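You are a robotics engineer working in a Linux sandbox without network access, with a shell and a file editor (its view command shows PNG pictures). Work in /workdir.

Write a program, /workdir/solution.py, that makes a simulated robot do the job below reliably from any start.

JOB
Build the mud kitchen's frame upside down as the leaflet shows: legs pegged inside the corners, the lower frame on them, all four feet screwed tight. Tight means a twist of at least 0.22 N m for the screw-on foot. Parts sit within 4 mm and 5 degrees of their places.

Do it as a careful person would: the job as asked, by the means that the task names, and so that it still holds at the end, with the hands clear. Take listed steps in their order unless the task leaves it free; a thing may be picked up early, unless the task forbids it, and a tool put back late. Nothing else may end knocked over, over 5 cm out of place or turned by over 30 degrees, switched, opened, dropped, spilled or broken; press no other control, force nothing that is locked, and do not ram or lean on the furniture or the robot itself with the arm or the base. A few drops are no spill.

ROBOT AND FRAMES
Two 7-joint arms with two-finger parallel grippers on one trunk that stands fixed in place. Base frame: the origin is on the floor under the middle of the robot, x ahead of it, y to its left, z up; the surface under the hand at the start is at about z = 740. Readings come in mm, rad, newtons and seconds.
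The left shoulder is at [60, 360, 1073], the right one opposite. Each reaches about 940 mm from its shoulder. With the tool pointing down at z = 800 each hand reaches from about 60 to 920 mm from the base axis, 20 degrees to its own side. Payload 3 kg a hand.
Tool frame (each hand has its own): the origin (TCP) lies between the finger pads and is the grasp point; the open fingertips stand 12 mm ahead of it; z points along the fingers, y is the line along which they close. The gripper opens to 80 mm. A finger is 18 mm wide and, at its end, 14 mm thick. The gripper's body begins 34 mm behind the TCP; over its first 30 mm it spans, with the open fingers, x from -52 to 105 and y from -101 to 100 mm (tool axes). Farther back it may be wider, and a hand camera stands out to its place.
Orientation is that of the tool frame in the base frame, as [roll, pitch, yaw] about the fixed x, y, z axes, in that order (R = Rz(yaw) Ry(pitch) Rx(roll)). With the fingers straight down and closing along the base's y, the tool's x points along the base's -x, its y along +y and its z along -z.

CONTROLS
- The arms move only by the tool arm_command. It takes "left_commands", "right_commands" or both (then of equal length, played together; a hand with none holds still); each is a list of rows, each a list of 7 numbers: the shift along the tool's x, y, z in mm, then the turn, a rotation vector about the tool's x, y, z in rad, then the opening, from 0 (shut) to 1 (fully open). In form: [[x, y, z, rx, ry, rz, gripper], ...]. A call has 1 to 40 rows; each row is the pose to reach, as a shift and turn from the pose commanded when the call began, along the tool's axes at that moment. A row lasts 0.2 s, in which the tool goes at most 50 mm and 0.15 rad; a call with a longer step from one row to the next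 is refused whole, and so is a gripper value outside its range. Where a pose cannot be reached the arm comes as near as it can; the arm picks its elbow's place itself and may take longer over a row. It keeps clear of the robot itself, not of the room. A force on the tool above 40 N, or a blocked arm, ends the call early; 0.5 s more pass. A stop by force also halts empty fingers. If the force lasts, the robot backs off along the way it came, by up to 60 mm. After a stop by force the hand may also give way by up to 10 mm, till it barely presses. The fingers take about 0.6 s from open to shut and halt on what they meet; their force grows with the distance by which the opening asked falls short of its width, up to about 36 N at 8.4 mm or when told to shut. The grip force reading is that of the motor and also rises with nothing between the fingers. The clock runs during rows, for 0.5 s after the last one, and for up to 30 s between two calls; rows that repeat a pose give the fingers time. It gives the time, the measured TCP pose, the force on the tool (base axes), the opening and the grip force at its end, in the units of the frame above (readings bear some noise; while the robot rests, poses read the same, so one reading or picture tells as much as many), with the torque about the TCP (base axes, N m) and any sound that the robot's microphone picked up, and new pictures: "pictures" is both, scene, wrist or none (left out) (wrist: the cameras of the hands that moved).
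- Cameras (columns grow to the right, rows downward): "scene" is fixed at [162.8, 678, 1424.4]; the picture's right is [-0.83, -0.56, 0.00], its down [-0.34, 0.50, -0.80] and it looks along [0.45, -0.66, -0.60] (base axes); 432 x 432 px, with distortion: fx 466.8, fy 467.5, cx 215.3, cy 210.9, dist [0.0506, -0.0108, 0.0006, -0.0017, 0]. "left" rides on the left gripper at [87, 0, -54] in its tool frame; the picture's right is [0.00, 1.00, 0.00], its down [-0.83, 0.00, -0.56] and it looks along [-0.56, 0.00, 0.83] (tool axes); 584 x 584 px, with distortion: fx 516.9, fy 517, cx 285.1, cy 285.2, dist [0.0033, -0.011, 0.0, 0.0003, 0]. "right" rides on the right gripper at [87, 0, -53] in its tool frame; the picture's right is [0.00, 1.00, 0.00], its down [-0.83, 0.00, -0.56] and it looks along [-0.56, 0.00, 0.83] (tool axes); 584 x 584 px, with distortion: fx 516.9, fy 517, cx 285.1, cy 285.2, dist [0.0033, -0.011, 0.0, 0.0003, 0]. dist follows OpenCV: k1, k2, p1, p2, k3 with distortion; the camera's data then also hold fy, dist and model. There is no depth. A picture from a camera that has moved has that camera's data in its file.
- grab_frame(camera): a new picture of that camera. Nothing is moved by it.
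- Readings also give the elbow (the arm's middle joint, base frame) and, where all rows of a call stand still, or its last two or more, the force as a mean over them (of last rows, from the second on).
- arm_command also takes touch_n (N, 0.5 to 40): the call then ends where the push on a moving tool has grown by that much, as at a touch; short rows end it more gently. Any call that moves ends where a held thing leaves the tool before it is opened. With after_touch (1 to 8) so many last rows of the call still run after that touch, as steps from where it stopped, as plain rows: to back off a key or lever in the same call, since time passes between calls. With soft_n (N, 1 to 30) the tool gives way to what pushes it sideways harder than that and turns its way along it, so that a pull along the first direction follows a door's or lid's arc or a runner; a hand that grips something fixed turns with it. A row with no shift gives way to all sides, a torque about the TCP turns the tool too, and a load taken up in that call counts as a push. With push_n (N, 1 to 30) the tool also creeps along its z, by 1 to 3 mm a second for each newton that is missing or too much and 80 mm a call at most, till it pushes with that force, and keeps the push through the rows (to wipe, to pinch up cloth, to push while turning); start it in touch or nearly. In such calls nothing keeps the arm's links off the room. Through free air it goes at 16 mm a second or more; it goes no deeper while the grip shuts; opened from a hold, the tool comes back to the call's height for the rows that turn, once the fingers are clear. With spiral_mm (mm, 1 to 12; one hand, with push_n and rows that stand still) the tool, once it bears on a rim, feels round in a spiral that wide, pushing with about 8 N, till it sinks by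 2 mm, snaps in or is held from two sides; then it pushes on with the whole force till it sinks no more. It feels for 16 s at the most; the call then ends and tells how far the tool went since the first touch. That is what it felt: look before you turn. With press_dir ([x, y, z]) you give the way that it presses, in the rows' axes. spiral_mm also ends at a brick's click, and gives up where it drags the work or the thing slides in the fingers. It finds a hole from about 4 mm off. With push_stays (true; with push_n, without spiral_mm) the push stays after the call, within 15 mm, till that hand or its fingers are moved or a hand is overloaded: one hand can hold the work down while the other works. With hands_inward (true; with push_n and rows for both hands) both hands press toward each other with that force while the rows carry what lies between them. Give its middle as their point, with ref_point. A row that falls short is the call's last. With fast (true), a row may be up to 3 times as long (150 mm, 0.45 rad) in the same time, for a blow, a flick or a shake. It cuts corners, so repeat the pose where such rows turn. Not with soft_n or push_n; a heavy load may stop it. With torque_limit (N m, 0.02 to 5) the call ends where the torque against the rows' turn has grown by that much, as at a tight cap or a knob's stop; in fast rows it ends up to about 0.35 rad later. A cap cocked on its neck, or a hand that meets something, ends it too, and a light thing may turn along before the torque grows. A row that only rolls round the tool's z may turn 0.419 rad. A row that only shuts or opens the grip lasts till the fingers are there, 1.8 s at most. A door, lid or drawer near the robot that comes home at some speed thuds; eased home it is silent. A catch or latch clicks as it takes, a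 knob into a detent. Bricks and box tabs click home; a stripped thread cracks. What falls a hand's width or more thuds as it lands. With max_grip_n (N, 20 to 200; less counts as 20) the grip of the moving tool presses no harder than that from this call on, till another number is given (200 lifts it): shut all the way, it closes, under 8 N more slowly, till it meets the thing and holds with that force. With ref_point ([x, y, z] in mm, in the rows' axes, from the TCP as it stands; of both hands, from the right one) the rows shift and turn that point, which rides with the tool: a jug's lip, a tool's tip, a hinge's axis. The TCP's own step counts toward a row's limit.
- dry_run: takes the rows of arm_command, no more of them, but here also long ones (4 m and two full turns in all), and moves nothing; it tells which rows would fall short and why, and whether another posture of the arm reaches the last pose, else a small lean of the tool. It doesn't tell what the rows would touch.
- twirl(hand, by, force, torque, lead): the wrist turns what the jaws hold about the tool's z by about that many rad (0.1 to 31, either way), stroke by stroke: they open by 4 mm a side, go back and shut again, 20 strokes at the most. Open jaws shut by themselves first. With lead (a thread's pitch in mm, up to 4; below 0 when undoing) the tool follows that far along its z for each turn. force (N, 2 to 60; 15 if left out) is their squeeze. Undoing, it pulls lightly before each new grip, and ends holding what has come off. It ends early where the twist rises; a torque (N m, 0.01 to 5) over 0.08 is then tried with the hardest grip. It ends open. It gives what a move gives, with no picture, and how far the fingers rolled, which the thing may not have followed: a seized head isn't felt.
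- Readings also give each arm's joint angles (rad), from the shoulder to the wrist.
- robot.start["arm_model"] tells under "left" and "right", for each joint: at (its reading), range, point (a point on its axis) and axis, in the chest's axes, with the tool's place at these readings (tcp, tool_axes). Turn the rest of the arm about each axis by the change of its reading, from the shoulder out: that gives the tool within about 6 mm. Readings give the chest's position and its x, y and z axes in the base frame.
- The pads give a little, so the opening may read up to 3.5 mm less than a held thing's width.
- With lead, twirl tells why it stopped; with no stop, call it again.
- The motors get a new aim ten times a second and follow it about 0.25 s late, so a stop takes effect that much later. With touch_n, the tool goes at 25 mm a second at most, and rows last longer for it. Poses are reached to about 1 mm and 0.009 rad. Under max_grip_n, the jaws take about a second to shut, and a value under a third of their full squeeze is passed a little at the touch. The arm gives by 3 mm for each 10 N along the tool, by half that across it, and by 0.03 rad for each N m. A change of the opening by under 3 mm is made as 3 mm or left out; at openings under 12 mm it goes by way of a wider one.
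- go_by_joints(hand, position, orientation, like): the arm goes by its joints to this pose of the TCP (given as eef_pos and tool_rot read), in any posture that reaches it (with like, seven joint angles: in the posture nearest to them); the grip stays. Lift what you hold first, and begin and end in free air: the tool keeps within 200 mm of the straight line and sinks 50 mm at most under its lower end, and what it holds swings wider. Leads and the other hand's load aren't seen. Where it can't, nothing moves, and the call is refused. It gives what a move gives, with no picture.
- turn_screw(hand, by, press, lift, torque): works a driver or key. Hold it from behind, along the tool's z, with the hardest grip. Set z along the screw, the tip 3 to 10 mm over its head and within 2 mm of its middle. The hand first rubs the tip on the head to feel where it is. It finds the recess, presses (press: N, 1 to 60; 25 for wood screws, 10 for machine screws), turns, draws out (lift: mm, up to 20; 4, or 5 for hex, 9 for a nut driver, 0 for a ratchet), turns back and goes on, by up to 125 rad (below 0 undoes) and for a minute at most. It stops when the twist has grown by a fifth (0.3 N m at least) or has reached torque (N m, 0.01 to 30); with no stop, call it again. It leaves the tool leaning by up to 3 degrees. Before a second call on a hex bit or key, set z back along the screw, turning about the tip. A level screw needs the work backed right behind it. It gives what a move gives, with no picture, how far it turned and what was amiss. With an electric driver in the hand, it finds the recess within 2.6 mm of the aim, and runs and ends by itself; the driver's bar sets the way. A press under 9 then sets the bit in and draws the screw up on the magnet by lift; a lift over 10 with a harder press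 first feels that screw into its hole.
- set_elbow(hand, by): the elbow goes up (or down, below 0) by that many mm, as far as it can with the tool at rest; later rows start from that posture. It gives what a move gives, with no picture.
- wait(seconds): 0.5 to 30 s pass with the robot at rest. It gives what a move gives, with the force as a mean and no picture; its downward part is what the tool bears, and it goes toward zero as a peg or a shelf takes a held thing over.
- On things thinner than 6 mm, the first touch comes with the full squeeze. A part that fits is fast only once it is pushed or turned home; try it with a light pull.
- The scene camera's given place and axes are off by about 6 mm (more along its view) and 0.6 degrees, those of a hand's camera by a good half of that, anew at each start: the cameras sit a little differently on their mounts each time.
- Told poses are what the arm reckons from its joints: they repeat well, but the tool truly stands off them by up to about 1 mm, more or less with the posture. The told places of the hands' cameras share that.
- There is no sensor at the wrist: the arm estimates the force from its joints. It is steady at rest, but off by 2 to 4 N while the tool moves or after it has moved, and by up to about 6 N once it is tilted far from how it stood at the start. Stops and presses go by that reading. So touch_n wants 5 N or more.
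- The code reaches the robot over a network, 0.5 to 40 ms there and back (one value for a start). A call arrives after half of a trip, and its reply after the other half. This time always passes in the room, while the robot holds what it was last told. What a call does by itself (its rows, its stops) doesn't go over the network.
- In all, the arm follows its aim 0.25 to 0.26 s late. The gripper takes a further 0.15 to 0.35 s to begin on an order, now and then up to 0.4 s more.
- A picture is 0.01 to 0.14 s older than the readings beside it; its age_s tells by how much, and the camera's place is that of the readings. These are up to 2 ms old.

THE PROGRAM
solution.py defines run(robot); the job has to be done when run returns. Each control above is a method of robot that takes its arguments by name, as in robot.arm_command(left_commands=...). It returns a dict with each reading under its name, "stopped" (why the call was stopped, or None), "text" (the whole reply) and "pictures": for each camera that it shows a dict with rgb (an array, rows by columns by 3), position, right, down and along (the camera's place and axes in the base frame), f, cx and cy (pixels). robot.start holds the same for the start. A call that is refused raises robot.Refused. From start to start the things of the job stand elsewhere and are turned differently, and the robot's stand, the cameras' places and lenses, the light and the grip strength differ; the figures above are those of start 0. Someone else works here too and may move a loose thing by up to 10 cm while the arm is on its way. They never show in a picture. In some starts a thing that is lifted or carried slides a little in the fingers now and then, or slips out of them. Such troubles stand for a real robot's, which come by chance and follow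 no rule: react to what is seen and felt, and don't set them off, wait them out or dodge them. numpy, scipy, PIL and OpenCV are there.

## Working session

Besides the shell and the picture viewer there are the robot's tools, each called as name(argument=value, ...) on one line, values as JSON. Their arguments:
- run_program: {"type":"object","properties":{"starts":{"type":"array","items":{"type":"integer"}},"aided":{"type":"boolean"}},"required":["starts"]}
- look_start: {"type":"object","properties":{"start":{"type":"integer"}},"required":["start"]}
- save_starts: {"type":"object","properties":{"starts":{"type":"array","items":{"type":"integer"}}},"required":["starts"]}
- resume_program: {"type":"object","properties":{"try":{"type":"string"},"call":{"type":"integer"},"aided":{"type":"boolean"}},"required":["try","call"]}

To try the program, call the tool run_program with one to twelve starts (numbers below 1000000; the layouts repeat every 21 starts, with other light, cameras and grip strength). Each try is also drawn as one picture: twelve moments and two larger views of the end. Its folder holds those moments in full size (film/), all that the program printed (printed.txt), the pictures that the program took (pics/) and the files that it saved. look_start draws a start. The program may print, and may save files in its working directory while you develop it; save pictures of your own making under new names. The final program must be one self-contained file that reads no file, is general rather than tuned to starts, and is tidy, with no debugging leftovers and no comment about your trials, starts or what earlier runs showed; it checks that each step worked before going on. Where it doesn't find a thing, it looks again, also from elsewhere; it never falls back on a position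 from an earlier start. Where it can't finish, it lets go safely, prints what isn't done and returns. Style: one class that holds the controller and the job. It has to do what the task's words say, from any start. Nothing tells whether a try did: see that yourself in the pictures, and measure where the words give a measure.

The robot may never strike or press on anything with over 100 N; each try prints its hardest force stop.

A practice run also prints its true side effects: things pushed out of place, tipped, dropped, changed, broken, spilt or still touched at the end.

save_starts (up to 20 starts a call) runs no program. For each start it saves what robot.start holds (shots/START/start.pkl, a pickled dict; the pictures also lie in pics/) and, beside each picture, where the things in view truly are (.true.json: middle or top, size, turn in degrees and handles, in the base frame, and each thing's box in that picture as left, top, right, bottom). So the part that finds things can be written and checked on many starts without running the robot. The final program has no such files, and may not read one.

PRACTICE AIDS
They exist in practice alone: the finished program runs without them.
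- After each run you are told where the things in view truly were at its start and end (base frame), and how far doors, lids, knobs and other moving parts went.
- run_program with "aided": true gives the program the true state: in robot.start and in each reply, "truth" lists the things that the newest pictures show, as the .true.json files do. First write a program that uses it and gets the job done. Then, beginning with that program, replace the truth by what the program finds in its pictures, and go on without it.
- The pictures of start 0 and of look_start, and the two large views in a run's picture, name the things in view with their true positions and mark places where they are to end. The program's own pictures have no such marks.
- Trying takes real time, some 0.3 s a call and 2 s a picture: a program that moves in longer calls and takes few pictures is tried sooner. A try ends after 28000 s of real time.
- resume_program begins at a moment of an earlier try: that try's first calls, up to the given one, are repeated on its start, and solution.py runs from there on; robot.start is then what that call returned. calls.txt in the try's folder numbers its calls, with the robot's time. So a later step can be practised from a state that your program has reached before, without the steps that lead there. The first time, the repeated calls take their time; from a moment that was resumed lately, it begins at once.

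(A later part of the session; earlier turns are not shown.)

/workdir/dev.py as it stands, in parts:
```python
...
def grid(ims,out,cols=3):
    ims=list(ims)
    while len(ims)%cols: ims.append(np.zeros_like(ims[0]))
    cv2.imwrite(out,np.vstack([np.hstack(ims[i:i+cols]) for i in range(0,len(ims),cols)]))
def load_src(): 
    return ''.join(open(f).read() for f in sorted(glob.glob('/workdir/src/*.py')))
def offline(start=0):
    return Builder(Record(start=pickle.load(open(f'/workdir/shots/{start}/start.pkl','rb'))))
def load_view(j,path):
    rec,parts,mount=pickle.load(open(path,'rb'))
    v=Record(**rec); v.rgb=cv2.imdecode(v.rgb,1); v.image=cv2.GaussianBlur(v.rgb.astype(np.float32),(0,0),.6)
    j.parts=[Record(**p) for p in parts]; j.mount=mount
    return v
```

run_program(starts=[0,1,3], aided=true)

```text
start 0: the program ran to its end; ended at 50 s after 34 calls; force stops 0; side effects: none; picture: runs/019_start0/film.png
truly, at the start (base frame, mm): upturned top frame middle [685.0, -171.0, 773.0], turned -80.0 degrees; pine leg middle [697.0, 98.0, 839.0], turned -18.0 degrees; red locking peg middle [474.0, 74.0, 751.0], turned -4.0 degrees; pine leg middle [781.0, -468.0, 839.0], turned -64.0 degrees; red locking peg middle [475.0, -414.0, 751.0], turned -15.0 degrees; pine leg middle [510.0, -527.0, 839.0], turned -164.0 degrees; red locking peg middle [499.0, -314.0, 751.0], turned -13.0 degrees; pine leg middle [545.0, 367.0, 839.0], turned -10.0 degrees; red locking peg middle [536.0, 115.0, 751.0], turned -11.0 degrees; long lower rail middle [639.0, 277.0, 749.0], turned 0.0 degrees; short lower rail middle [536.0, 217.0, 749.0], turned -176.0 degrees; long lower rail middle [594.0, -588.0, 749.0], turned 0.0 degrees; short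 lower rail middle [582.0, -675.0, 749.0], turned 2.0 degrees; screw-on foot middle [784.0, 143.0, 750.0], turned -59.0 degrees; screw-on foot middle [655.0, -490.0, 750.0], turned 143.0 degrees; screw-on foot middle [486.0, -231.0, 750.0], turned -150.0 degrees
truly, at the end (base frame, mm): upturned top frame middle [685.0, -171.0, 773.0], turned -80.0 degrees; pine leg middle [697.0, 98.0, 839.0], turned -18.0 degrees; red locking peg middle [474.0, 74.0, 751.0], turned -4.0 degrees; pine leg middle [781.0, -468.0, 839.0], turned -64.0 degrees; red locking peg middle [475.0, -414.0, 751.0], turned -15.0 degrees; pine leg middle [510.0, -527.0, 839.0], turned -164.0 degrees; red locking peg middle [499.0, -314.0, 751.0], turned -13.0 degrees; pine leg middle [545.0, 367.0, 839.0], turned -10.0 degrees; red locking peg middle [536.0, 115.0, 751.0], turned -11.0 degrees; long lower rail middle [639.0, 277.0, 749.0], turned 0.0 degrees; short lower rail middle [536.0, 217.0, 749.0], turned -176.0 degrees; long lower rail middle [594.0, -588.0, 749.0], turned 0.0 degrees; short lower rail middle [582.0, -675.0, 749.0], turned 2.0 degrees; screw-on foot middle [784.0, 143.0, 750.0], turned -59.0 degrees; screw-on foot middle [655.0, -490.0, 750.0], turned 143.0 degrees; screw-on foot middle [486.0, -231.0, 750.0], turned -150.0 degrees
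16 50.2 39.43649649620056

start 1: the program ran to its end; ended at 51 s after 34 calls; force stops 0; side effects: none; picture: runs/019_start1/film.png
truly, at the start (base frame, mm): upturned top frame middle [750.0, -12.0, 773.0], turned 0.0 degrees; pine leg middle [688.0, 146.0, 839.0], turned 56.0 degrees; red locking peg middle [570.0, 377.0, 751.0], turned -38.0 degrees; pine leg middle [783.0, -271.0, 839.0], turned -88.0 degrees; red locking peg middle [557.0, -210.0, 751.0], turned -25.0 degrees; pine leg middle [757.0, -197.0, 839.0], turned -36.0 degrees; red locking peg middle [652.0, -240.0, 751.0], turned -2.0 degrees; pine leg middle [716.0, 277.0, 839.0], turned -89.0 degrees; red locking peg middle [582.0, 250.0, 751.0], turned -20.0 degrees; long lower rail middle [943.0, 415.0, 749.0], turned -140.0 degrees; short lower rail middle [843.0, 170.0, 749.0], turned -2.0 degrees; long lower rail middle [700.0, -445.0, 749.0], turned -155.0 degrees; short lower rail middle [665.0, -322.0, 749.0], turned 1.0 degrees; screw-on foot middle [688.0, 346.0, 750.0], turned -96.0 degrees; screw-on foot middle [835.0, -191.0, 750.0], turned 105.0 degrees; screw-on foot middle [520.0, -109.0, 750.0], turned 148.0 degrees
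truly, at the end (base frame, mm): upturned top frame middle [750.0, -12.0, 773.0], turned 0.0 degrees; pine leg middle [688.0, 146.0, 839.0], turned 56.0 degrees; red locking peg middle [570.0, 377.0, 751.0], turned -38.0 degrees; pine leg middle [783.0, -271.0, 839.0], turned -88.0 degrees; red locking peg middle [557.0, -210.0, 751.0], turned -25.0 degrees; pine leg middle [757.0, -197.0, 839.0], turned -36.0 degrees; red locking peg middle [652.0, -240.0, 751.0], turned -2.0 degrees; pine leg middle [716.0, 277.0, 839.0], turned -89.0 degrees; red locking peg middle [582.0, 250.0, 751.0], turned -20.0 degrees; long lower rail middle [943.0, 415.0, 749.0], turned -140.0 degrees; short lower rail middle [843.0, 170.0, 749.0], turned -2.0 degrees; long lower rail middle [700.0, -445.0, 749.0], turned -155.0 degrees; short lower rail middle [665.0, -322.0, 749.0], turned 1.0 degrees; screw-on foot middle [688.0, 346.0, 750.0], turned -96.0 degrees; screw-on foot middle [835.0, -191.0, 750.0], turned 105.0 degrees; screw-on foot middle [520.0, -109.0, 750.0], turned 148.0 degrees
17 51.0 39.4018235206604

start 3: the program ran to its end; ended at 52 s after 34 calls; force stops 0; side effects: none; picture: runs/019_start3/film.png
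truly, at the start (base frame, mm): upturned top frame middle [667.0, -97.0, 773.0], turned -139.0 degrees; pine leg middle [943.0, 193.0, 839.0], turned -121.0 degrees; red locking peg middle [460.0, 191.0, 751.0], turned -8.0 degrees; pine leg middle [675.0, -410.0, 839.0], turned 164.0 degrees; red locking peg middle [461.0, -414.0, 751.0], turned -30.0 degrees; pine leg middle [523.0, -541.0, 839.0], turned 28.0 degrees; red locking peg middle [545.0, -369.0, 751.0], turned 9.0 degrees; pine leg middle [805.0, 165.0, 839.0], turned -108.0 degrees; red locking peg middle [519.0, 189.0, 751.0], turned 2.0 degrees; long lower rail middle [625.0, 327.0, 749.0], turned -1.0 degrees; short lower rail middle [601.0, 272.0, 749.0], turned 2.0 degrees; long lower rail middle [691.0, -641.0, 749.0], turned 171.0 degrees; short lower rail middle [608.0, -463.0, 749.0], turned 0.0 degrees; screw-on foot middle [815.0, 264.0, 750.0], turned 16.0 degrees; screw-on foot middle [889.0, -349.0, 750.0], turned 176.0 degrees; screw-on foot middle [764.0, -535.0, 750.0], turned -131.0 degrees
truly, at the end (base frame, mm): upturned top frame middle [667.0, -97.0, 773.0], turned -139.0 degrees; pine leg middle [943.0, 193.0, 839.0], turned -121.0 degrees; red locking peg middle [460.0, 191.0, 751.0], turned -8.0 degrees; pine leg middle [675.0, -410.0, 839.0], turned 164.0 degrees; red locking peg middle [461.0, -414.0, 751.0], turned -30.0 degrees; pine leg middle [523.0, -541.0, 839.0], turned 28.0 degrees; red locking peg middle [545.0, -369.0, 751.0], turned 9.0 degrees; pine leg middle [805.0, 165.0, 839.0], turned -108.0 degrees; red locking peg middle [519.0, 189.0, 751.0], turned 2.0 degrees; long lower rail middle [625.0, 327.0, 749.0], turned -1.0 degrees; short lower rail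 middle [601.0, 272.0, 749.0], turned 2.0 degrees; long lower rail middle [691.0, -641.0, 749.0], turned 171.0 degrees; short lower rail middle [608.0, -463.0, 749.0], turned 0.0 degrees; screw-on foot middle [815.0, 264.0, 750.0], turned 16.0 degrees; screw-on foot middle [889.0, -349.0, 750.0], turned 176.0 degrees; screw-on foot middle [764.0, -535.0, 750.0], turned -131.0 degrees
16 52.3 40.08774209022522
```

```bash
cd /workdir; cat > sv.py <<'E'
import sys
exec(open('/workdir/dev.py').read()); exec(load_src())
J=offline(0)
run=sys.argv[1]
ims=[cv2.resize(load_view(J,f).rgb[:,:,::-1],(400,400),interpolation=cv2.INTER_AREA) for f in sorted(glob.glob(run+'/v*.pkl'))[:16]]
grid(ims,'/workdir/tmp/a.png',4)
E
python3 sv.py runs/019_start0; ls runs/019_start0 runs/019_start0/pics | head -70 | tr '\n' ' '; du -sh runs; df -h . | tail -1
```

```text
runs/019_start0: calls.txt film film.png pics printed.txt solution.py truth.pkl v0004.pkl v0006.pkl v0008.pkl v0010.pkl v0012.pkl v0014.pkl v0016.pkl v0018.pkl v0020.pkl v0022.pkl v0024.pkl v0026.pkl v0028.pkl v0030.pkl v0032.pkl v0034.pkl  runs/019_start0/pics: 000_left.json 000_left.png 000_right.json 000_right.png 000_scene.json 000_scene.png 005_left.json 005_left.png 008_left.json 008_left.png 010_left.json 010_left.png 013_left.json 013_left.png 016_left.json 016_left.png 018_left.json 018_left.png 020_left.json 020_left.png 023_left.json 023_left.png 025_right.json 025_right.png 028_right.json 028_right.png 030_right.json 030_right.png 033_right.json 033_right.png 036_right.json 036_right.png 038_right.json 038_right.png 040_right.json 040_right.png 043_right.json 043_right.png 292M	runs
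/dev/vda        252G  2.0G   80G   3% /
```

View /workdir/tmp/a.png

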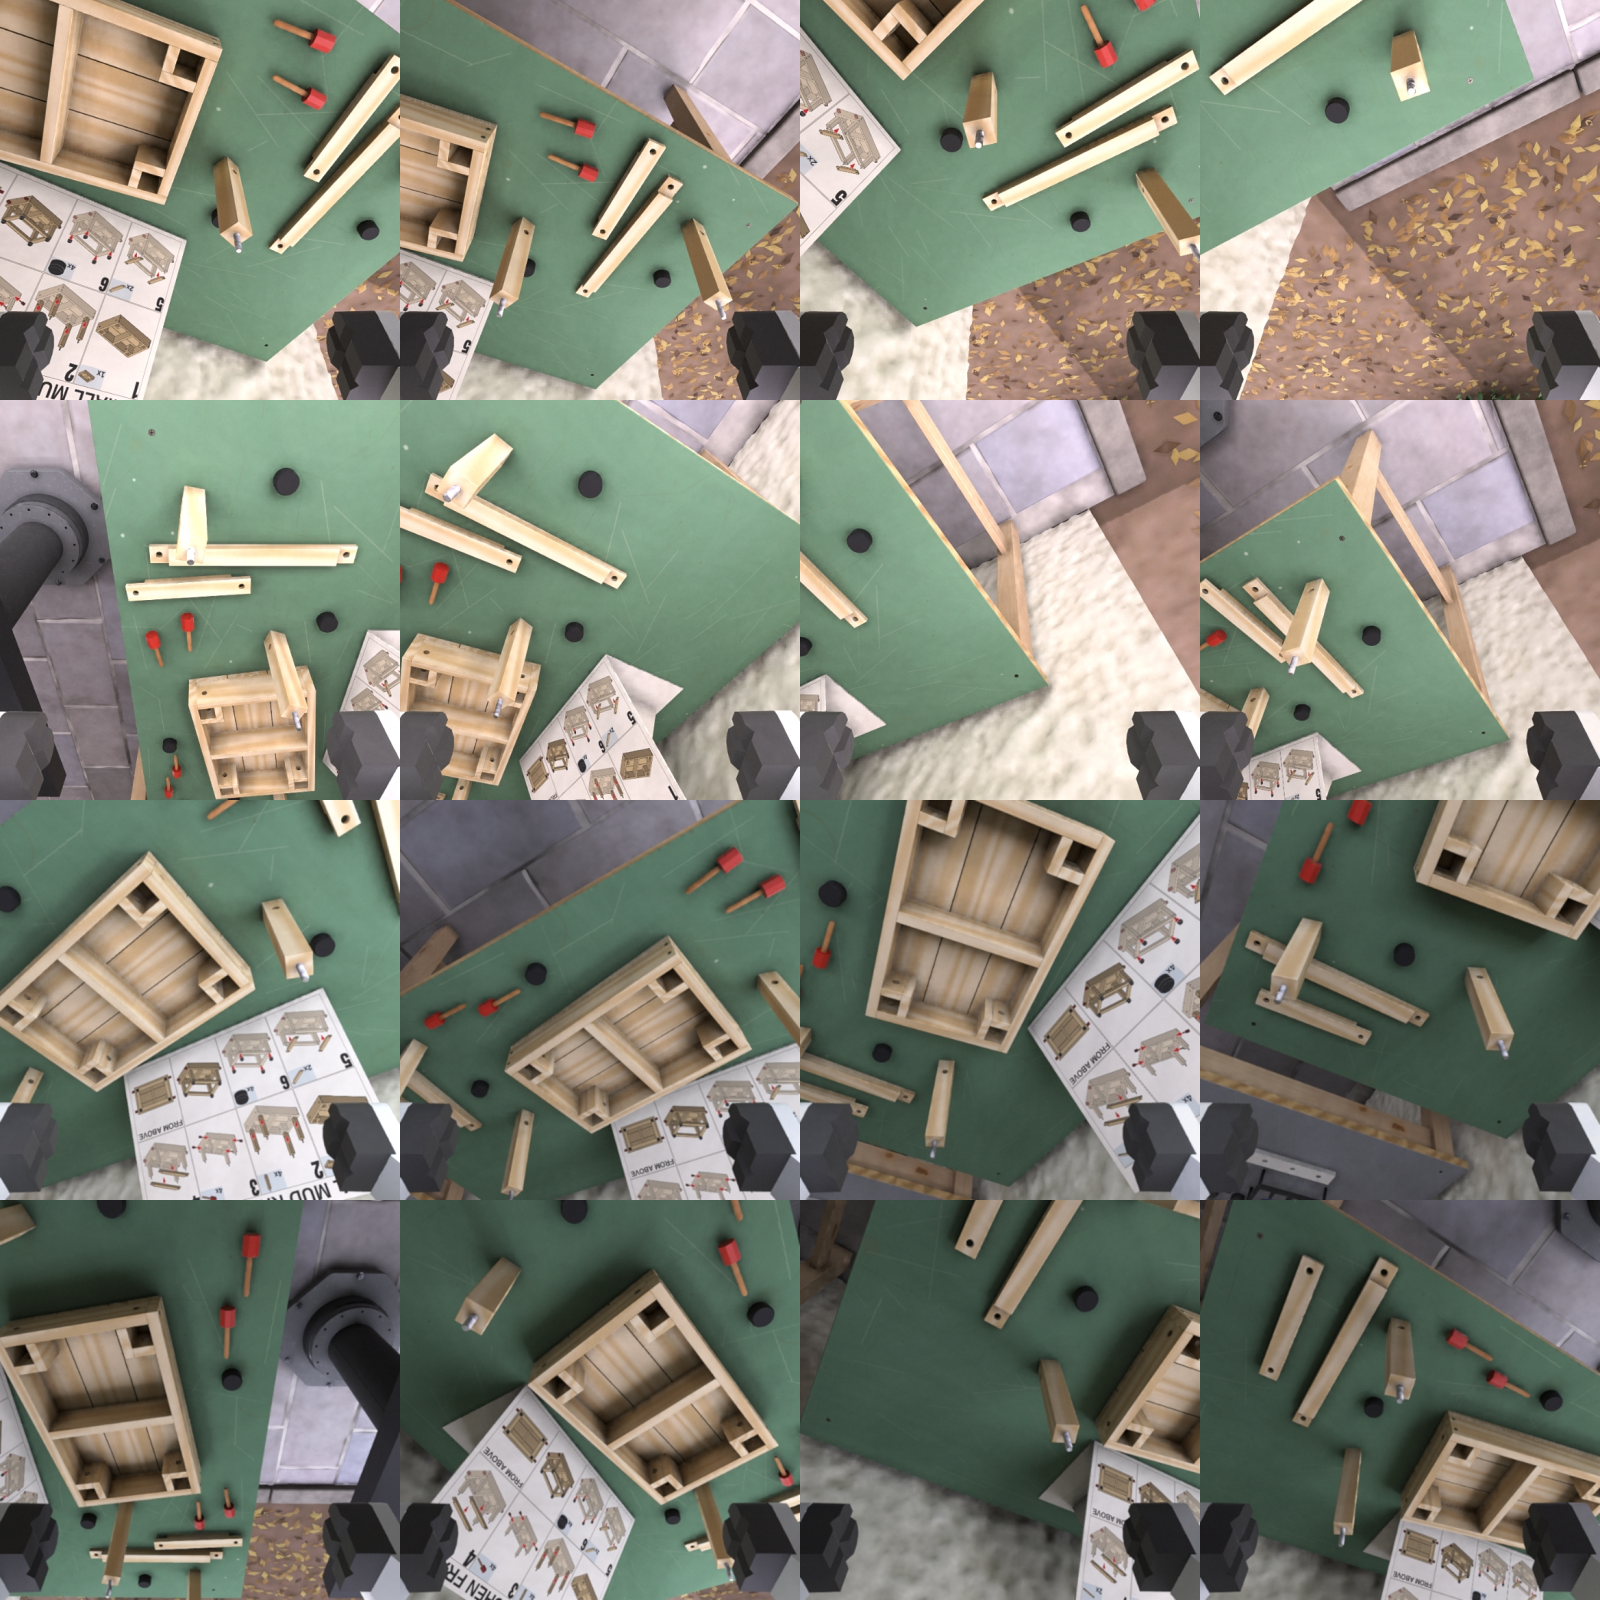

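run_program(starts=[2,4,5,6,7,8,9,10,11], aided=true)

```text
start 2: the program ran to its end; ended at 46 s after 34 calls; force stops 0; side effects: none; picture: runs/020_start2/film.png
truly, at the start (base frame, mm): upturned top frame middle [630.0, 76.0, 773.0], turned 171.0 degrees; pine leg middle [655.0, 365.0, 839.0], turned -15.0 degrees; red locking peg middle [459.0, 305.0, 751.0], turned -17.0 degrees; pine leg middle [462.0, -109.0, 839.0], turned 154.0 degrees; red locking peg middle [449.0, -258.0, 751.0], turned -10.0 degrees; pine leg middle [520.0, -136.0, 839.0], turned 134.0 degrees; red locking peg middle [607.0, -245.0, 751.0], turned -40.0 degrees; pine leg middle [781.0, 315.0, 839.0], turned -150.0 degrees; red locking peg middle [526.0, 310.0, 751.0], turned -8.0 degrees; long lower rail middle [671.0, 522.0, 749.0], turned 6.0 degrees; short lower rail middle [544.0, 437.0, 749.0], turned 8.0 degrees; long lower rail middle [643.0, -479.0, 749.0], turned -27.0 degrees; short lower rail middle [594.0, -344.0, 749.0], turned -6.0 degrees; screw-on foot middle [600.0, 282.0, 750.0], turned -153.0 degrees; screw-on foot middle [610.0, -158.0, 750.0], turned 178.0 degrees; screw-on foot middle [800.0, -115.0, 750.0], turned 101.0 degrees
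truly, at the end (base frame, mm): upturned top frame middle [630.0, 76.0, 773.0], turned 171.0 degrees; pine leg middle [655.0, 365.0, 839.0], turned -15.0 degrees; red locking peg middle [459.0, 305.0, 751.0], turned -17.0 degrees; pine leg middle [462.0, -109.0, 839.0], turned 154.0 degrees; red locking peg middle [449.0, -258.0, 751.0], turned -10.0 degrees; pine leg middle [520.0, -136.0, 839.0], turned 134.0 degrees; red locking peg middle [607.0, -245.0, 751.0], turned -40.0 degrees; pine leg middle [781.0, 315.0, 839.0], turned -150.0 degrees; red locking peg middle [526.0, 310.0, 751.0], turned -8.0 degrees; long lower rail middle [671.0, 522.0, 749.0], turned 6.0 degrees; short lower rail middle [544.0, 437.0, 749.0], turned 8.0 degrees; long lower rail middle [643.0, -479.0, 749.0], turned -27.0 degrees; short lower rail middle [594.0, -344.0, 749.0], turned -6.0 degrees; screw-on foot middle [600.0, 282.0, 750.0], turned -153.0 degrees; screw-on foot middle [610.0, -158.0, 750.0], turned 178.0 degrees; screw-on foot middle [800.0, -115.0, 750.0], turned 101.0 degrees
17 46.5 54.84029817581177

start 4: the program ran to its end; ended at 45 s after 34 calls; force stops 0; side effects: none; picture: runs/020_start4/film.png
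truly, at the start (base frame, mm): upturned top frame middle [563.0, -59.0, 773.0], turned -179.0 degrees; pine leg middle [530.0, 508.0, 839.0], turned 82.0 degrees; red locking peg middle [433.0, 229.0, 751.0], turned -21.0 degrees; pine leg middle [798.0, -117.0, 839.0], turned -15.0 degrees; red locking peg middle [423.0, -268.0, 751.0], turned -34.0 degrees; pine leg middle [725.0, -321.0, 839.0], turned -155.0 degrees; red locking peg middle [510.0, -248.0, 751.0], turned -20.0 degrees; pine leg middle [527.0, 365.0, 839.0], turned -141.0 degrees; red locking peg middle [504.0, 274.0, 751.0], turned -16.0 degrees; long lower rail middle [650.0, 465.0, 749.0], turned -87.0 degrees; short lower rail middle [697.0, 171.0, 749.0], turned 35.0 degrees; long lower rail middle [603.0, -514.0, 749.0], turned 147.0 degrees; short lower rail middle [519.0, -378.0, 749.0], turned 0.0 degrees; screw-on foot middle [495.0, 194.0, 750.0], turned 18.0 degrees; screw-on foot middle [726.0, -250.0, 750.0], turned -27.0 degrees; screw-on foot middle [624.0, -277.0, 750.0], turned -174.0 degrees
truly, at the end (base frame, mm): upturned top frame middle [563.0, -59.0, 773.0], turned -179.0 degrees; pine leg middle [530.0, 508.0, 839.0], turned 82.0 degrees; red locking peg middle [433.0, 229.0, 751.0], turned -21.0 degrees; pine leg middle [798.0, -117.0, 839.0], turned -15.0 degrees; red locking peg middle [423.0, -268.0, 751.0], turned -34.0 degrees; pine leg middle [725.0, -321.0, 839.0], turned -155.0 degrees; red locking peg middle [510.0, -248.0, 751.0], turned -20.0 degrees; pine leg middle [527.0, 365.0, 839.0], turned -141.0 degrees; red locking peg middle [504.0, 274.0, 751.0], turned -16.0 degrees; long lower rail middle [650.0, 465.0, 749.0], turned -87.0 degrees; short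 lower rail middle [697.0, 171.0, 749.0], turned 35.0 degrees; long lower rail middle [603.0, -514.0, 749.0], turned 147.0 degrees; short lower rail middle [519.0, -378.0, 749.0], turned 0.0 degrees; screw-on foot middle [495.0, 194.0, 750.0], turned 18.0 degrees; screw-on foot middle [726.0, -250.0, 750.0], turned -27.0 degrees; screw-on foot middle [624.0, -277.0, 750.0], turned -174.0 degrees
16 45.1 51.420238971710205

start 5: the program ran to its end; ended at 51 s after 34 calls; force stops 0; side effects: none; picture: runs/020_start5/film.png
truly, at the start (base frame, mm): upturned top frame middle [616.0, 4.0, 773.0], turned 74.0 degrees; pine leg middle [833.0, 133.0, 839.0], turned 92.0 degrees; red locking peg middle [460.0, 293.0, 751.0], turned -11.0 degrees; pine leg middle [693.0, -303.0, 839.0], turned 42.0 degrees; red locking peg middle [476.0, -285.0, 751.0], turned -46.0 degrees; pine leg middle [822.0, -305.0, 839.0], turned -89.0 degrees; red locking peg middle [557.0, -277.0, 751.0], turned -32.0 degrees; pine leg middle [859.0, 64.0, 839.0], turned 141.0 degrees; red locking peg middle [546.0, 275.0, 751.0], turned -34.0 degrees; long lower rail middle [773.0, 452.0, 749.0], turned 1.0 degrees; short lower rail middle [540.0, 387.0, 749.0], turned -6.0 degrees; long lower rail middle [612.0, -446.0, 749.0], turned 175.0 degrees; short lower rail middle [563.0, -379.0, 749.0], turned -3.0 degrees; screw-on foot middle [855.0, 274.0, 750.0], turned 101.0 degrees; screw-on foot middle [818.0, -155.0, 750.0], turned -172.0 degrees; screw-on foot middle [838.0, -95.0, 750.0], turned 170.0 degrees
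truly, at the end (base frame, mm): upturned top frame middle [616.0, 4.0, 773.0], turned 74.0 degrees; pine leg middle [833.0, 133.0, 839.0], turned 92.0 degrees; red locking peg middle [460.0, 293.0, 751.0], turned -11.0 degrees; pine leg middle [693.0, -303.0, 839.0], turned 42.0 degrees; red locking peg middle [476.0, -285.0, 751.0], turned -46.0 degrees; pine leg middle [822.0, -305.0, 839.0], turned -89.0 degrees; red locking peg middle [557.0, -277.0, 751.0], turned -32.0 degrees; pine leg middle [859.0, 64.0, 839.0], turned 141.0 degrees; red locking peg middle [546.0, 275.0, 751.0], turned -34.0 degrees; long lower rail middle [773.0, 452.0, 749.0], turned 1.0 degrees; short lower rail middle [540.0, 387.0, 749.0], turned -6.0 degrees; long lower rail middle [612.0, -446.0, 749.0], turned 175.0 degrees; short lower rail middle [563.0, -379.0, 749.0], turned -3.0 degrees; screw-on foot middle [855.0, 274.0, 750.0], turned 101.0 degrees; screw-on foot middle [818.0, -155.0, 750.0], turned -172.0 degrees; screw-on foot middle [838.0, -95.0, 750.0], turned 170.0 degrees
16 51.2 56.92856001853943

start 6: the program ran to its end; ended at 48 s after 34 calls; force stops 0; side effects: none; picture: runs/020_start6/film.png
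truly, at the start (base frame, mm): upturned top frame middle [655.0, 34.0, 773.0], turned 76.0 degrees; pine leg middle [868.0, 204.0, 839.0], turned -38.0 degrees; red locking peg middle [505.0, 335.0, 751.0], turned -19.0 degrees; pine leg middle [890.0, -161.0, 839.0], turned -77.0 degrees; red locking peg middle [533.0, -234.0, 751.0], turned -29.0 degrees; pine leg middle [680.0, -409.0, 839.0], turned -165.0 degrees; red locking peg middle [655.0, -248.0, 751.0], turned -18.0 degrees; pine leg middle [691.0, 348.0, 839.0], turned -96.0 degrees; red locking peg middle [569.0, 338.0, 751.0], turned -25.0 degrees; long lower rail middle [710.0, 526.0, 749.0], turned -12.0 degrees; short lower rail middle [599.0, 419.0, 749.0], turned -2.0 degrees; long lower rail middle [829.0, -389.0, 749.0], turned -75.0 degrees; short lower rail middle [609.0, -338.0, 749.0], turned -5.0 degrees; screw-on foot middle [764.0, 302.0, 750.0], turned -76.0 degrees; screw-on foot middle [859.0, 41.0, 750.0], turned -83.0 degrees; screw-on foot middle [720.0, -239.0, 750.0], turned 61.0 degrees
truly, at the end (base frame, mm): upturned top frame middle [655.0, 34.0, 773.0], turned 76.0 degrees; pine leg middle [868.0, 204.0, 839.0], turned -38.0 degrees; red locking peg middle [505.0, 335.0, 751.0], turned -19.0 degrees; pine leg middle [890.0, -161.0, 839.0], turned -77.0 degrees; red locking peg middle [533.0, -234.0, 751.0], turned -29.0 degrees; pine leg middle [680.0, -409.0, 839.0], turned -165.0 degrees; red locking peg middle [655.0, -248.0, 751.0], turned -18.0 degrees; pine leg middle [691.0, 348.0, 839.0], turned -96.0 degrees; red locking peg middle [569.0, 338.0, 751.0], turned -25.0 degrees; long lower rail middle [710.0, 526.0, 749.0], turned -12.0 degrees; short lower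 rail middle [599.0, 419.0, 749.0], turned -2.0 degrees; long lower rail middle [829.0, -389.0, 749.0], turned -75.0 degrees; short lower rail middle [609.0, -338.0, 749.0], turned -5.0 degrees; screw-on foot middle [764.0, 302.0, 750.0], turned -76.0 degrees; screw-on foot middle [859.0, 41.0, 750.0], turned -83.0 degrees; screw-on foot middle [720.0, -239.0, 750.0], turned 61.0 degrees
16 48.4 54.145771741867065

start 7: the program ran to its end; ended at 51 s after 34 calls; force stops 0; side effects: none; picture: runs/020_start7/film.png
truly, at the start (base frame, mm): upturned top frame middle [615.0, 69.0, 773.0], turned 11.0 degrees; pine leg middle [568.0, 313.0, 839.0], turned -43.0 degrees; red locking peg middle [393.0, 309.0, 751.0], turned -17.0 degrees; pine leg middle [747.0, -135.0, 839.0], turned -1.0 degrees; red locking peg middle [550.0, -214.0, 751.0], turned -19.0 degrees; pine leg middle [611.0, -162.0, 839.0], turned -148.0 degrees; red locking peg middle [437.0, -254.0, 751.0], turned 11.0 degrees; pine leg middle [655.0, 292.0, 839.0], turned 3.0 degrees; red locking peg middle [441.0, 294.0, 751.0], turned -21.0 degrees; long lower rail middle [608.0, 566.0, 749.0], turned 1.0 degrees; short lower rail middle [516.0, 449.0, 749.0], turned 0.0 degrees; long lower rail middle [580.0, -485.0, 749.0], turned 29.0 degrees; short lower rail middle [588.0, -343.0, 749.0], turned 9.0 degrees; screw-on foot middle [788.0, 309.0, 750.0], turned 62.0 degrees; screw-on foot middle [851.0, -178.0, 750.0], turned 90.0 degrees; screw-on foot middle [459.0, -142.0, 750.0], turned 77.0 degrees
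truly, at the end (base frame, mm): upturned top frame middle [615.0, 69.0, 773.0], turned 11.0 degrees; pine leg middle [568.0, 313.0, 839.0], turned -43.0 degrees; red locking peg middle [393.0, 309.0, 751.0], turned -17.0 degrees; pine leg middle [747.0, -135.0, 839.0], turned -1.0 degrees; red locking peg middle [550.0, -214.0, 751.0], turned -19.0 degrees; pine leg middle [611.0, -162.0, 839.0], turned -148.0 degrees; red locking peg middle [437.0, -254.0, 751.0], turned 11.0 degrees; pine leg middle [655.0, 292.0, 839.0], turned 3.0 degrees; red locking peg middle [441.0, 294.0, 751.0], turned -21.0 degrees; long lower rail middle [608.0, 566.0, 749.0], turned 1.0 degrees; short lower rail middle [516.0, 449.0, 749.0], turned 0.0 degrees; long lower rail middle [580.0, -485.0, 749.0], turned 29.0 degrees; short lower rail middle [588.0, -343.0, 749.0], turned 9.0 degrees; screw-on foot middle [788.0, 309.0, 750.0], turned 62.0 degrees; screw-on foot middle [851.0, -178.0, 750.0], turned 90.0 degrees; screw-on foot middle [459.0, -142.0, 750.0], turned 77.0 degrees
16 50.7 58.28864789009094

start 8: the program ran to its end; ended at 48 s after 34 calls; force stops 0; side effects: none; picture: runs/020_start8/film.png
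truly, at the start (base frame, mm): upturned top frame middle [634.0, 13.0, 773.0], turned -86.0 degrees; pine leg middle [772.0, 344.0, 839.0], turned -129.0 degrees; red locking peg middle [454.0, 268.0, 751.0], turned -9.0 degrees; pine leg middle [762.0, -336.0, 839.0], turned 60.0 degrees; red locking peg middle [471.0, -271.0, 751.0], turned -24.0 degrees; pine leg middle [633.0, -283.0, 839.0], turned 38.0 degrees; red locking peg middle [577.0, -238.0, 751.0], turned -23.0 degrees; pine leg middle [643.0, 247.0, 839.0], turned -76.0 degrees; red locking peg middle [519.0, 266.0, 751.0], turned 1.0 degrees; long lower rail middle [674.0, 461.0, 749.0], turned -174.0 degrees; short lower rail middle [546.0, 378.0, 749.0], turned -8.0 degrees; long lower rail middle [685.0, -431.0, 749.0], turned 4.0 degrees; short lower rail middle [557.0, -368.0, 749.0], turned -4.0 degrees; screw-on foot middle [769.0, 270.0, 750.0], turned 68.0 degrees; screw-on foot middle [793.0, -267.0, 750.0], turned -166.0 degrees; screw-on foot middle [657.0, -534.0, 750.0], turned -56.0 degrees
truly, at the end (base frame, mm): upturned top frame middle [634.0, 13.0, 773.0], turned -86.0 degrees; pine leg middle [772.0, 344.0, 839.0], turned -129.0 degrees; red locking peg middle [454.0, 268.0, 751.0], turned -9.0 degrees; pine leg middle [762.0, -336.0, 839.0], turned 60.0 degrees; red locking peg middle [471.0, -271.0, 751.0], turned -24.0 degrees; pine leg middle [633.0, -283.0, 839.0], turned 38.0 degrees; red locking peg middle [577.0, -238.0, 751.0], turned -23.0 degrees; pine leg middle [643.0, 247.0, 839.0], turned -76.0 degrees; red locking peg middle [519.0, 266.0, 751.0], turned 1.0 degrees; long lower rail middle [674.0, 461.0, 749.0], turned -174.0 degrees; short lower rail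 middle [546.0, 378.0, 749.0], turned -8.0 degrees; long lower rail middle [685.0, -431.0, 749.0], turned 4.0 degrees; short lower rail middle [557.0, -368.0, 749.0], turned -4.0 degrees; screw-on foot middle [769.0, 270.0, 750.0], turned 68.0 degrees; screw-on foot middle [793.0, -267.0, 750.0], turned -166.0 degrees; screw-on foot middle [657.0, -534.0, 750.0], turned -56.0 degrees
17 48.2 55.88583850860596

start 9: the program ran to its end; ended at 50 s after 34 calls; force stops 0; side effects: none; picture: runs/020_start9/film.png
truly, at the start (base frame, mm): upturned top frame middle [569.0, -3.0, 773.0], turned -91.0 degrees; pine leg middle [835.0, 254.0, 839.0], turned 59.0 degrees; red locking peg middle [422.0, 313.0, 751.0], turned -39.0 degrees; pine leg middle [728.0, 1.0, 839.0], turned 141.0 degrees; red locking peg middle [414.0, -252.0, 751.0], turned -27.0 degrees; pine leg middle [617.0, -526.0, 839.0], turned 179.0 degrees; red locking peg middle [491.0, -245.0, 751.0], turned 16.0 degrees; pine leg middle [627.0, 248.0, 839.0], turned -109.0 degrees; red locking peg middle [489.0, 261.0, 751.0], turned -15.0 degrees; long lower rail middle [687.0, 389.0, 749.0], turned -18.0 degrees; long lower rail middle [706.0, -441.0, 749.0], turned 4.0 degrees; short lower rail middle [495.0, -365.0, 749.0], turned -5.0 degrees; screw-on foot middle [765.0, 258.0, 750.0], turned 90.0 degrees; screw-on foot middle [407.0, -142.0, 750.0], turned 108.0 degrees; screw-on foot middle [720.0, -240.0, 750.0], turned 40.0 degrees; screw-on foot middle [404.0, 165.0, 750.0], turned 144.0 degrees
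truly, at the end (base frame, mm): upturned top frame middle [569.0, -3.0, 773.0], turned -91.0 degrees; pine leg middle [835.0, 254.0, 839.0], turned 59.0 degrees; red locking peg middle [422.0, 313.0, 751.0], turned -39.0 degrees; pine leg middle [728.0, 1.0, 839.0], turned 141.0 degrees; red locking peg middle [414.0, -252.0, 751.0], turned -27.0 degrees; pine leg middle [617.0, -526.0, 839.0], turned 179.0 degrees; red locking peg middle [491.0, -245.0, 751.0], turned 16.0 degrees; pine leg middle [627.0, 248.0, 839.0], turned -109.0 degrees; red locking peg middle [489.0, 261.0, 751.0], turned -15.0 degrees; long lower rail middle [687.0, 389.0, 749.0], turned -18.0 degrees; short lower rail middle [537.0, 501.0, 749.0], turned 178.0 degrees; long lower rail middle [706.0, -441.0, 749.0], turned 4.0 degrees; short lower rail middle [495.0, -365.0, 749.0], turned -5.0 degrees; screw-on foot middle [765.0, 258.0, 750.0], turned 90.0 degrees; screw-on foot middle [407.0, -142.0, 750.0], turned 108.0 degrees; screw-on foot middle [720.0, -240.0, 750.0], turned 40.0 degrees
17 49.7 48.30156922340393

start 10: the program ran to its end; ended at 51 s after 34 calls; force stops 0; side effects: none; picture: runs/020_start10/film.png
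truly, at the start (base frame, mm): upturned top frame middle [575.0, -150.0, 773.0], turned -90.0 degrees; pine leg middle [704.0, 68.0, 839.0], turned -159.0 degrees; red locking peg middle [433.0, 106.0, 751.0], turned -25.0 degrees; pine leg middle [766.0, -347.0, 839.0], turned -162.0 degrees; red locking peg middle [405.0, -416.0, 751.0], turned 0.0 degrees; pine leg middle [744.0, -146.0, 839.0], turned 101.0 degrees; red locking peg middle [589.0, -405.0, 751.0], turned 16.0 degrees; pine leg middle [559.0, 370.0, 839.0], turned -85.0 degrees; red locking peg middle [497.0, 174.0, 751.0], turned -2.0 degrees; long lower rail middle [721.0, 297.0, 749.0], turned -104.0 degrees; short lower rail middle [517.0, 278.0, 749.0], turned 11.0 degrees; long lower rail middle [641.0, -658.0, 749.0], turned 152.0 degrees; short lower rail middle [514.0, -519.0, 749.0], turned -8.0 degrees; screw-on foot middle [418.0, 17.0, 750.0], turned -2.0 degrees; screw-on foot middle [861.0, -496.0, 750.0], turned 109.0 degrees; screw-on foot middle [774.0, -289.0, 750.0], turned 61.0 degrees
truly, at the end (base frame, mm): upturned top frame middle [575.0, -150.0, 773.0], turned -90.0 degrees; pine leg middle [704.0, 68.0, 839.0], turned -159.0 degrees; red locking peg middle [433.0, 106.0, 751.0], turned -25.0 degrees; pine leg middle [766.0, -347.0, 839.0], turned -162.0 degrees; red locking peg middle [405.0, -416.0, 751.0], turned 0.0 degrees; pine leg middle [744.0, -146.0, 839.0], turned 101.0 degrees; red locking peg middle [589.0, -405.0, 751.0], turned 16.0 degrees; pine leg middle [559.0, 370.0, 839.0], turned -85.0 degrees; red locking peg middle [497.0, 174.0, 751.0], turned -2.0 degrees; long lower rail middle [721.0, 297.0, 749.0], turned -104.0 degrees; short lower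 rail middle [517.0, 278.0, 749.0], turned 11.0 degrees; long lower rail middle [641.0, -658.0, 749.0], turned 152.0 degrees; short lower rail middle [514.0, -519.0, 749.0], turned -8.0 degrees; screw-on foot middle [418.0, 17.0, 750.0], turned -2.0 degrees; screw-on foot middle [861.0, -496.0, 750.0], turned 109.0 degrees; screw-on foot middle [774.0, -289.0, 750.0], turned 61.0 degrees
16 50.6 58.77184820175171

start 11: the program ran to its end; ended at 49 s after 34 calls; force stops 0; side effects: none; picture: runs/020_start11/film.png
truly, at the start (base frame, mm): upturned top frame middle [580.0, -71.0, 773.0], turned -95.0 degrees; pine leg middle [565.0, 192.0, 839.0], turned 50.0 degrees; red locking peg middle [431.0, 203.0, 751.0], turned -17.0 degrees; pine leg middle [817.0, -51.0, 839.0], turned -178.0 degrees; red locking peg middle [418.0, -352.0, 751.0], turned -24.0 degrees; pine leg middle [709.0, -307.0, 839.0], turned 112.0 degrees; red locking peg middle [487.0, -364.0, 751.0], turned -26.0 degrees; pine leg middle [802.0, 72.0, 839.0], turned 168.0 degrees; red locking peg middle [507.0, 278.0, 751.0], turned 6.0 degrees; long lower rail middle [565.0, 371.0, 749.0], turned -1.0 degrees; short lower rail middle [833.0, 220.0, 749.0], turned 25.0 degrees; long lower rail middle [534.0, -508.0, 749.0], turned -6.0 degrees; short lower rail middle [614.0, -441.0, 749.0], turned -2.0 degrees; screw-on foot middle [667.0, 478.0, 750.0], turned -84.0 degrees; screw-on foot middle [764.0, -511.0, 750.0], turned 78.0 degrees; screw-on foot middle [764.0, -304.0, 750.0], turned 78.0 degrees
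truly, at the end (base frame, mm): upturned top frame middle [580.0, -71.0, 773.0], turned -95.0 degrees; pine leg middle [565.0, 192.0, 839.0], turned 50.0 degrees; red locking peg middle [431.0, 203.0, 751.0], turned -17.0 degrees; pine leg middle [817.0, -51.0, 839.0], turned -178.0 degrees; red locking peg middle [418.0, -352.0, 751.0], turned -24.0 degrees; pine leg middle [709.0, -307.0, 839.0], turned 112.0 degrees; red locking peg middle [487.0, -364.0, 751.0], turned -26.0 degrees; pine leg middle [802.0, 72.0, 839.0], turned 168.0 degrees; red locking peg middle [507.0, 278.0, 751.0], turned 6.0 degrees; long lower rail middle [565.0, 371.0, 749.0], turned -1.0 degrees; short lower rail middle [833.0, 220.0, 749.0], turned 25.0 degrees; long lower rail middle [534.0, -508.0, 749.0], turned -6.0 degrees; short lower rail middle [614.0, -441.0, 749.0], turned -2.0 degrees; screw-on foot middle [667.0, 478.0, 750.0], turned -84.0 degrees; screw-on foot middle [764.0, -511.0, 750.0], turned 78.0 degrees; screw-on foot middle [764.0, -304.0, 750.0], turned 78.0 degrees
16 48.5 58.81943607330322
```

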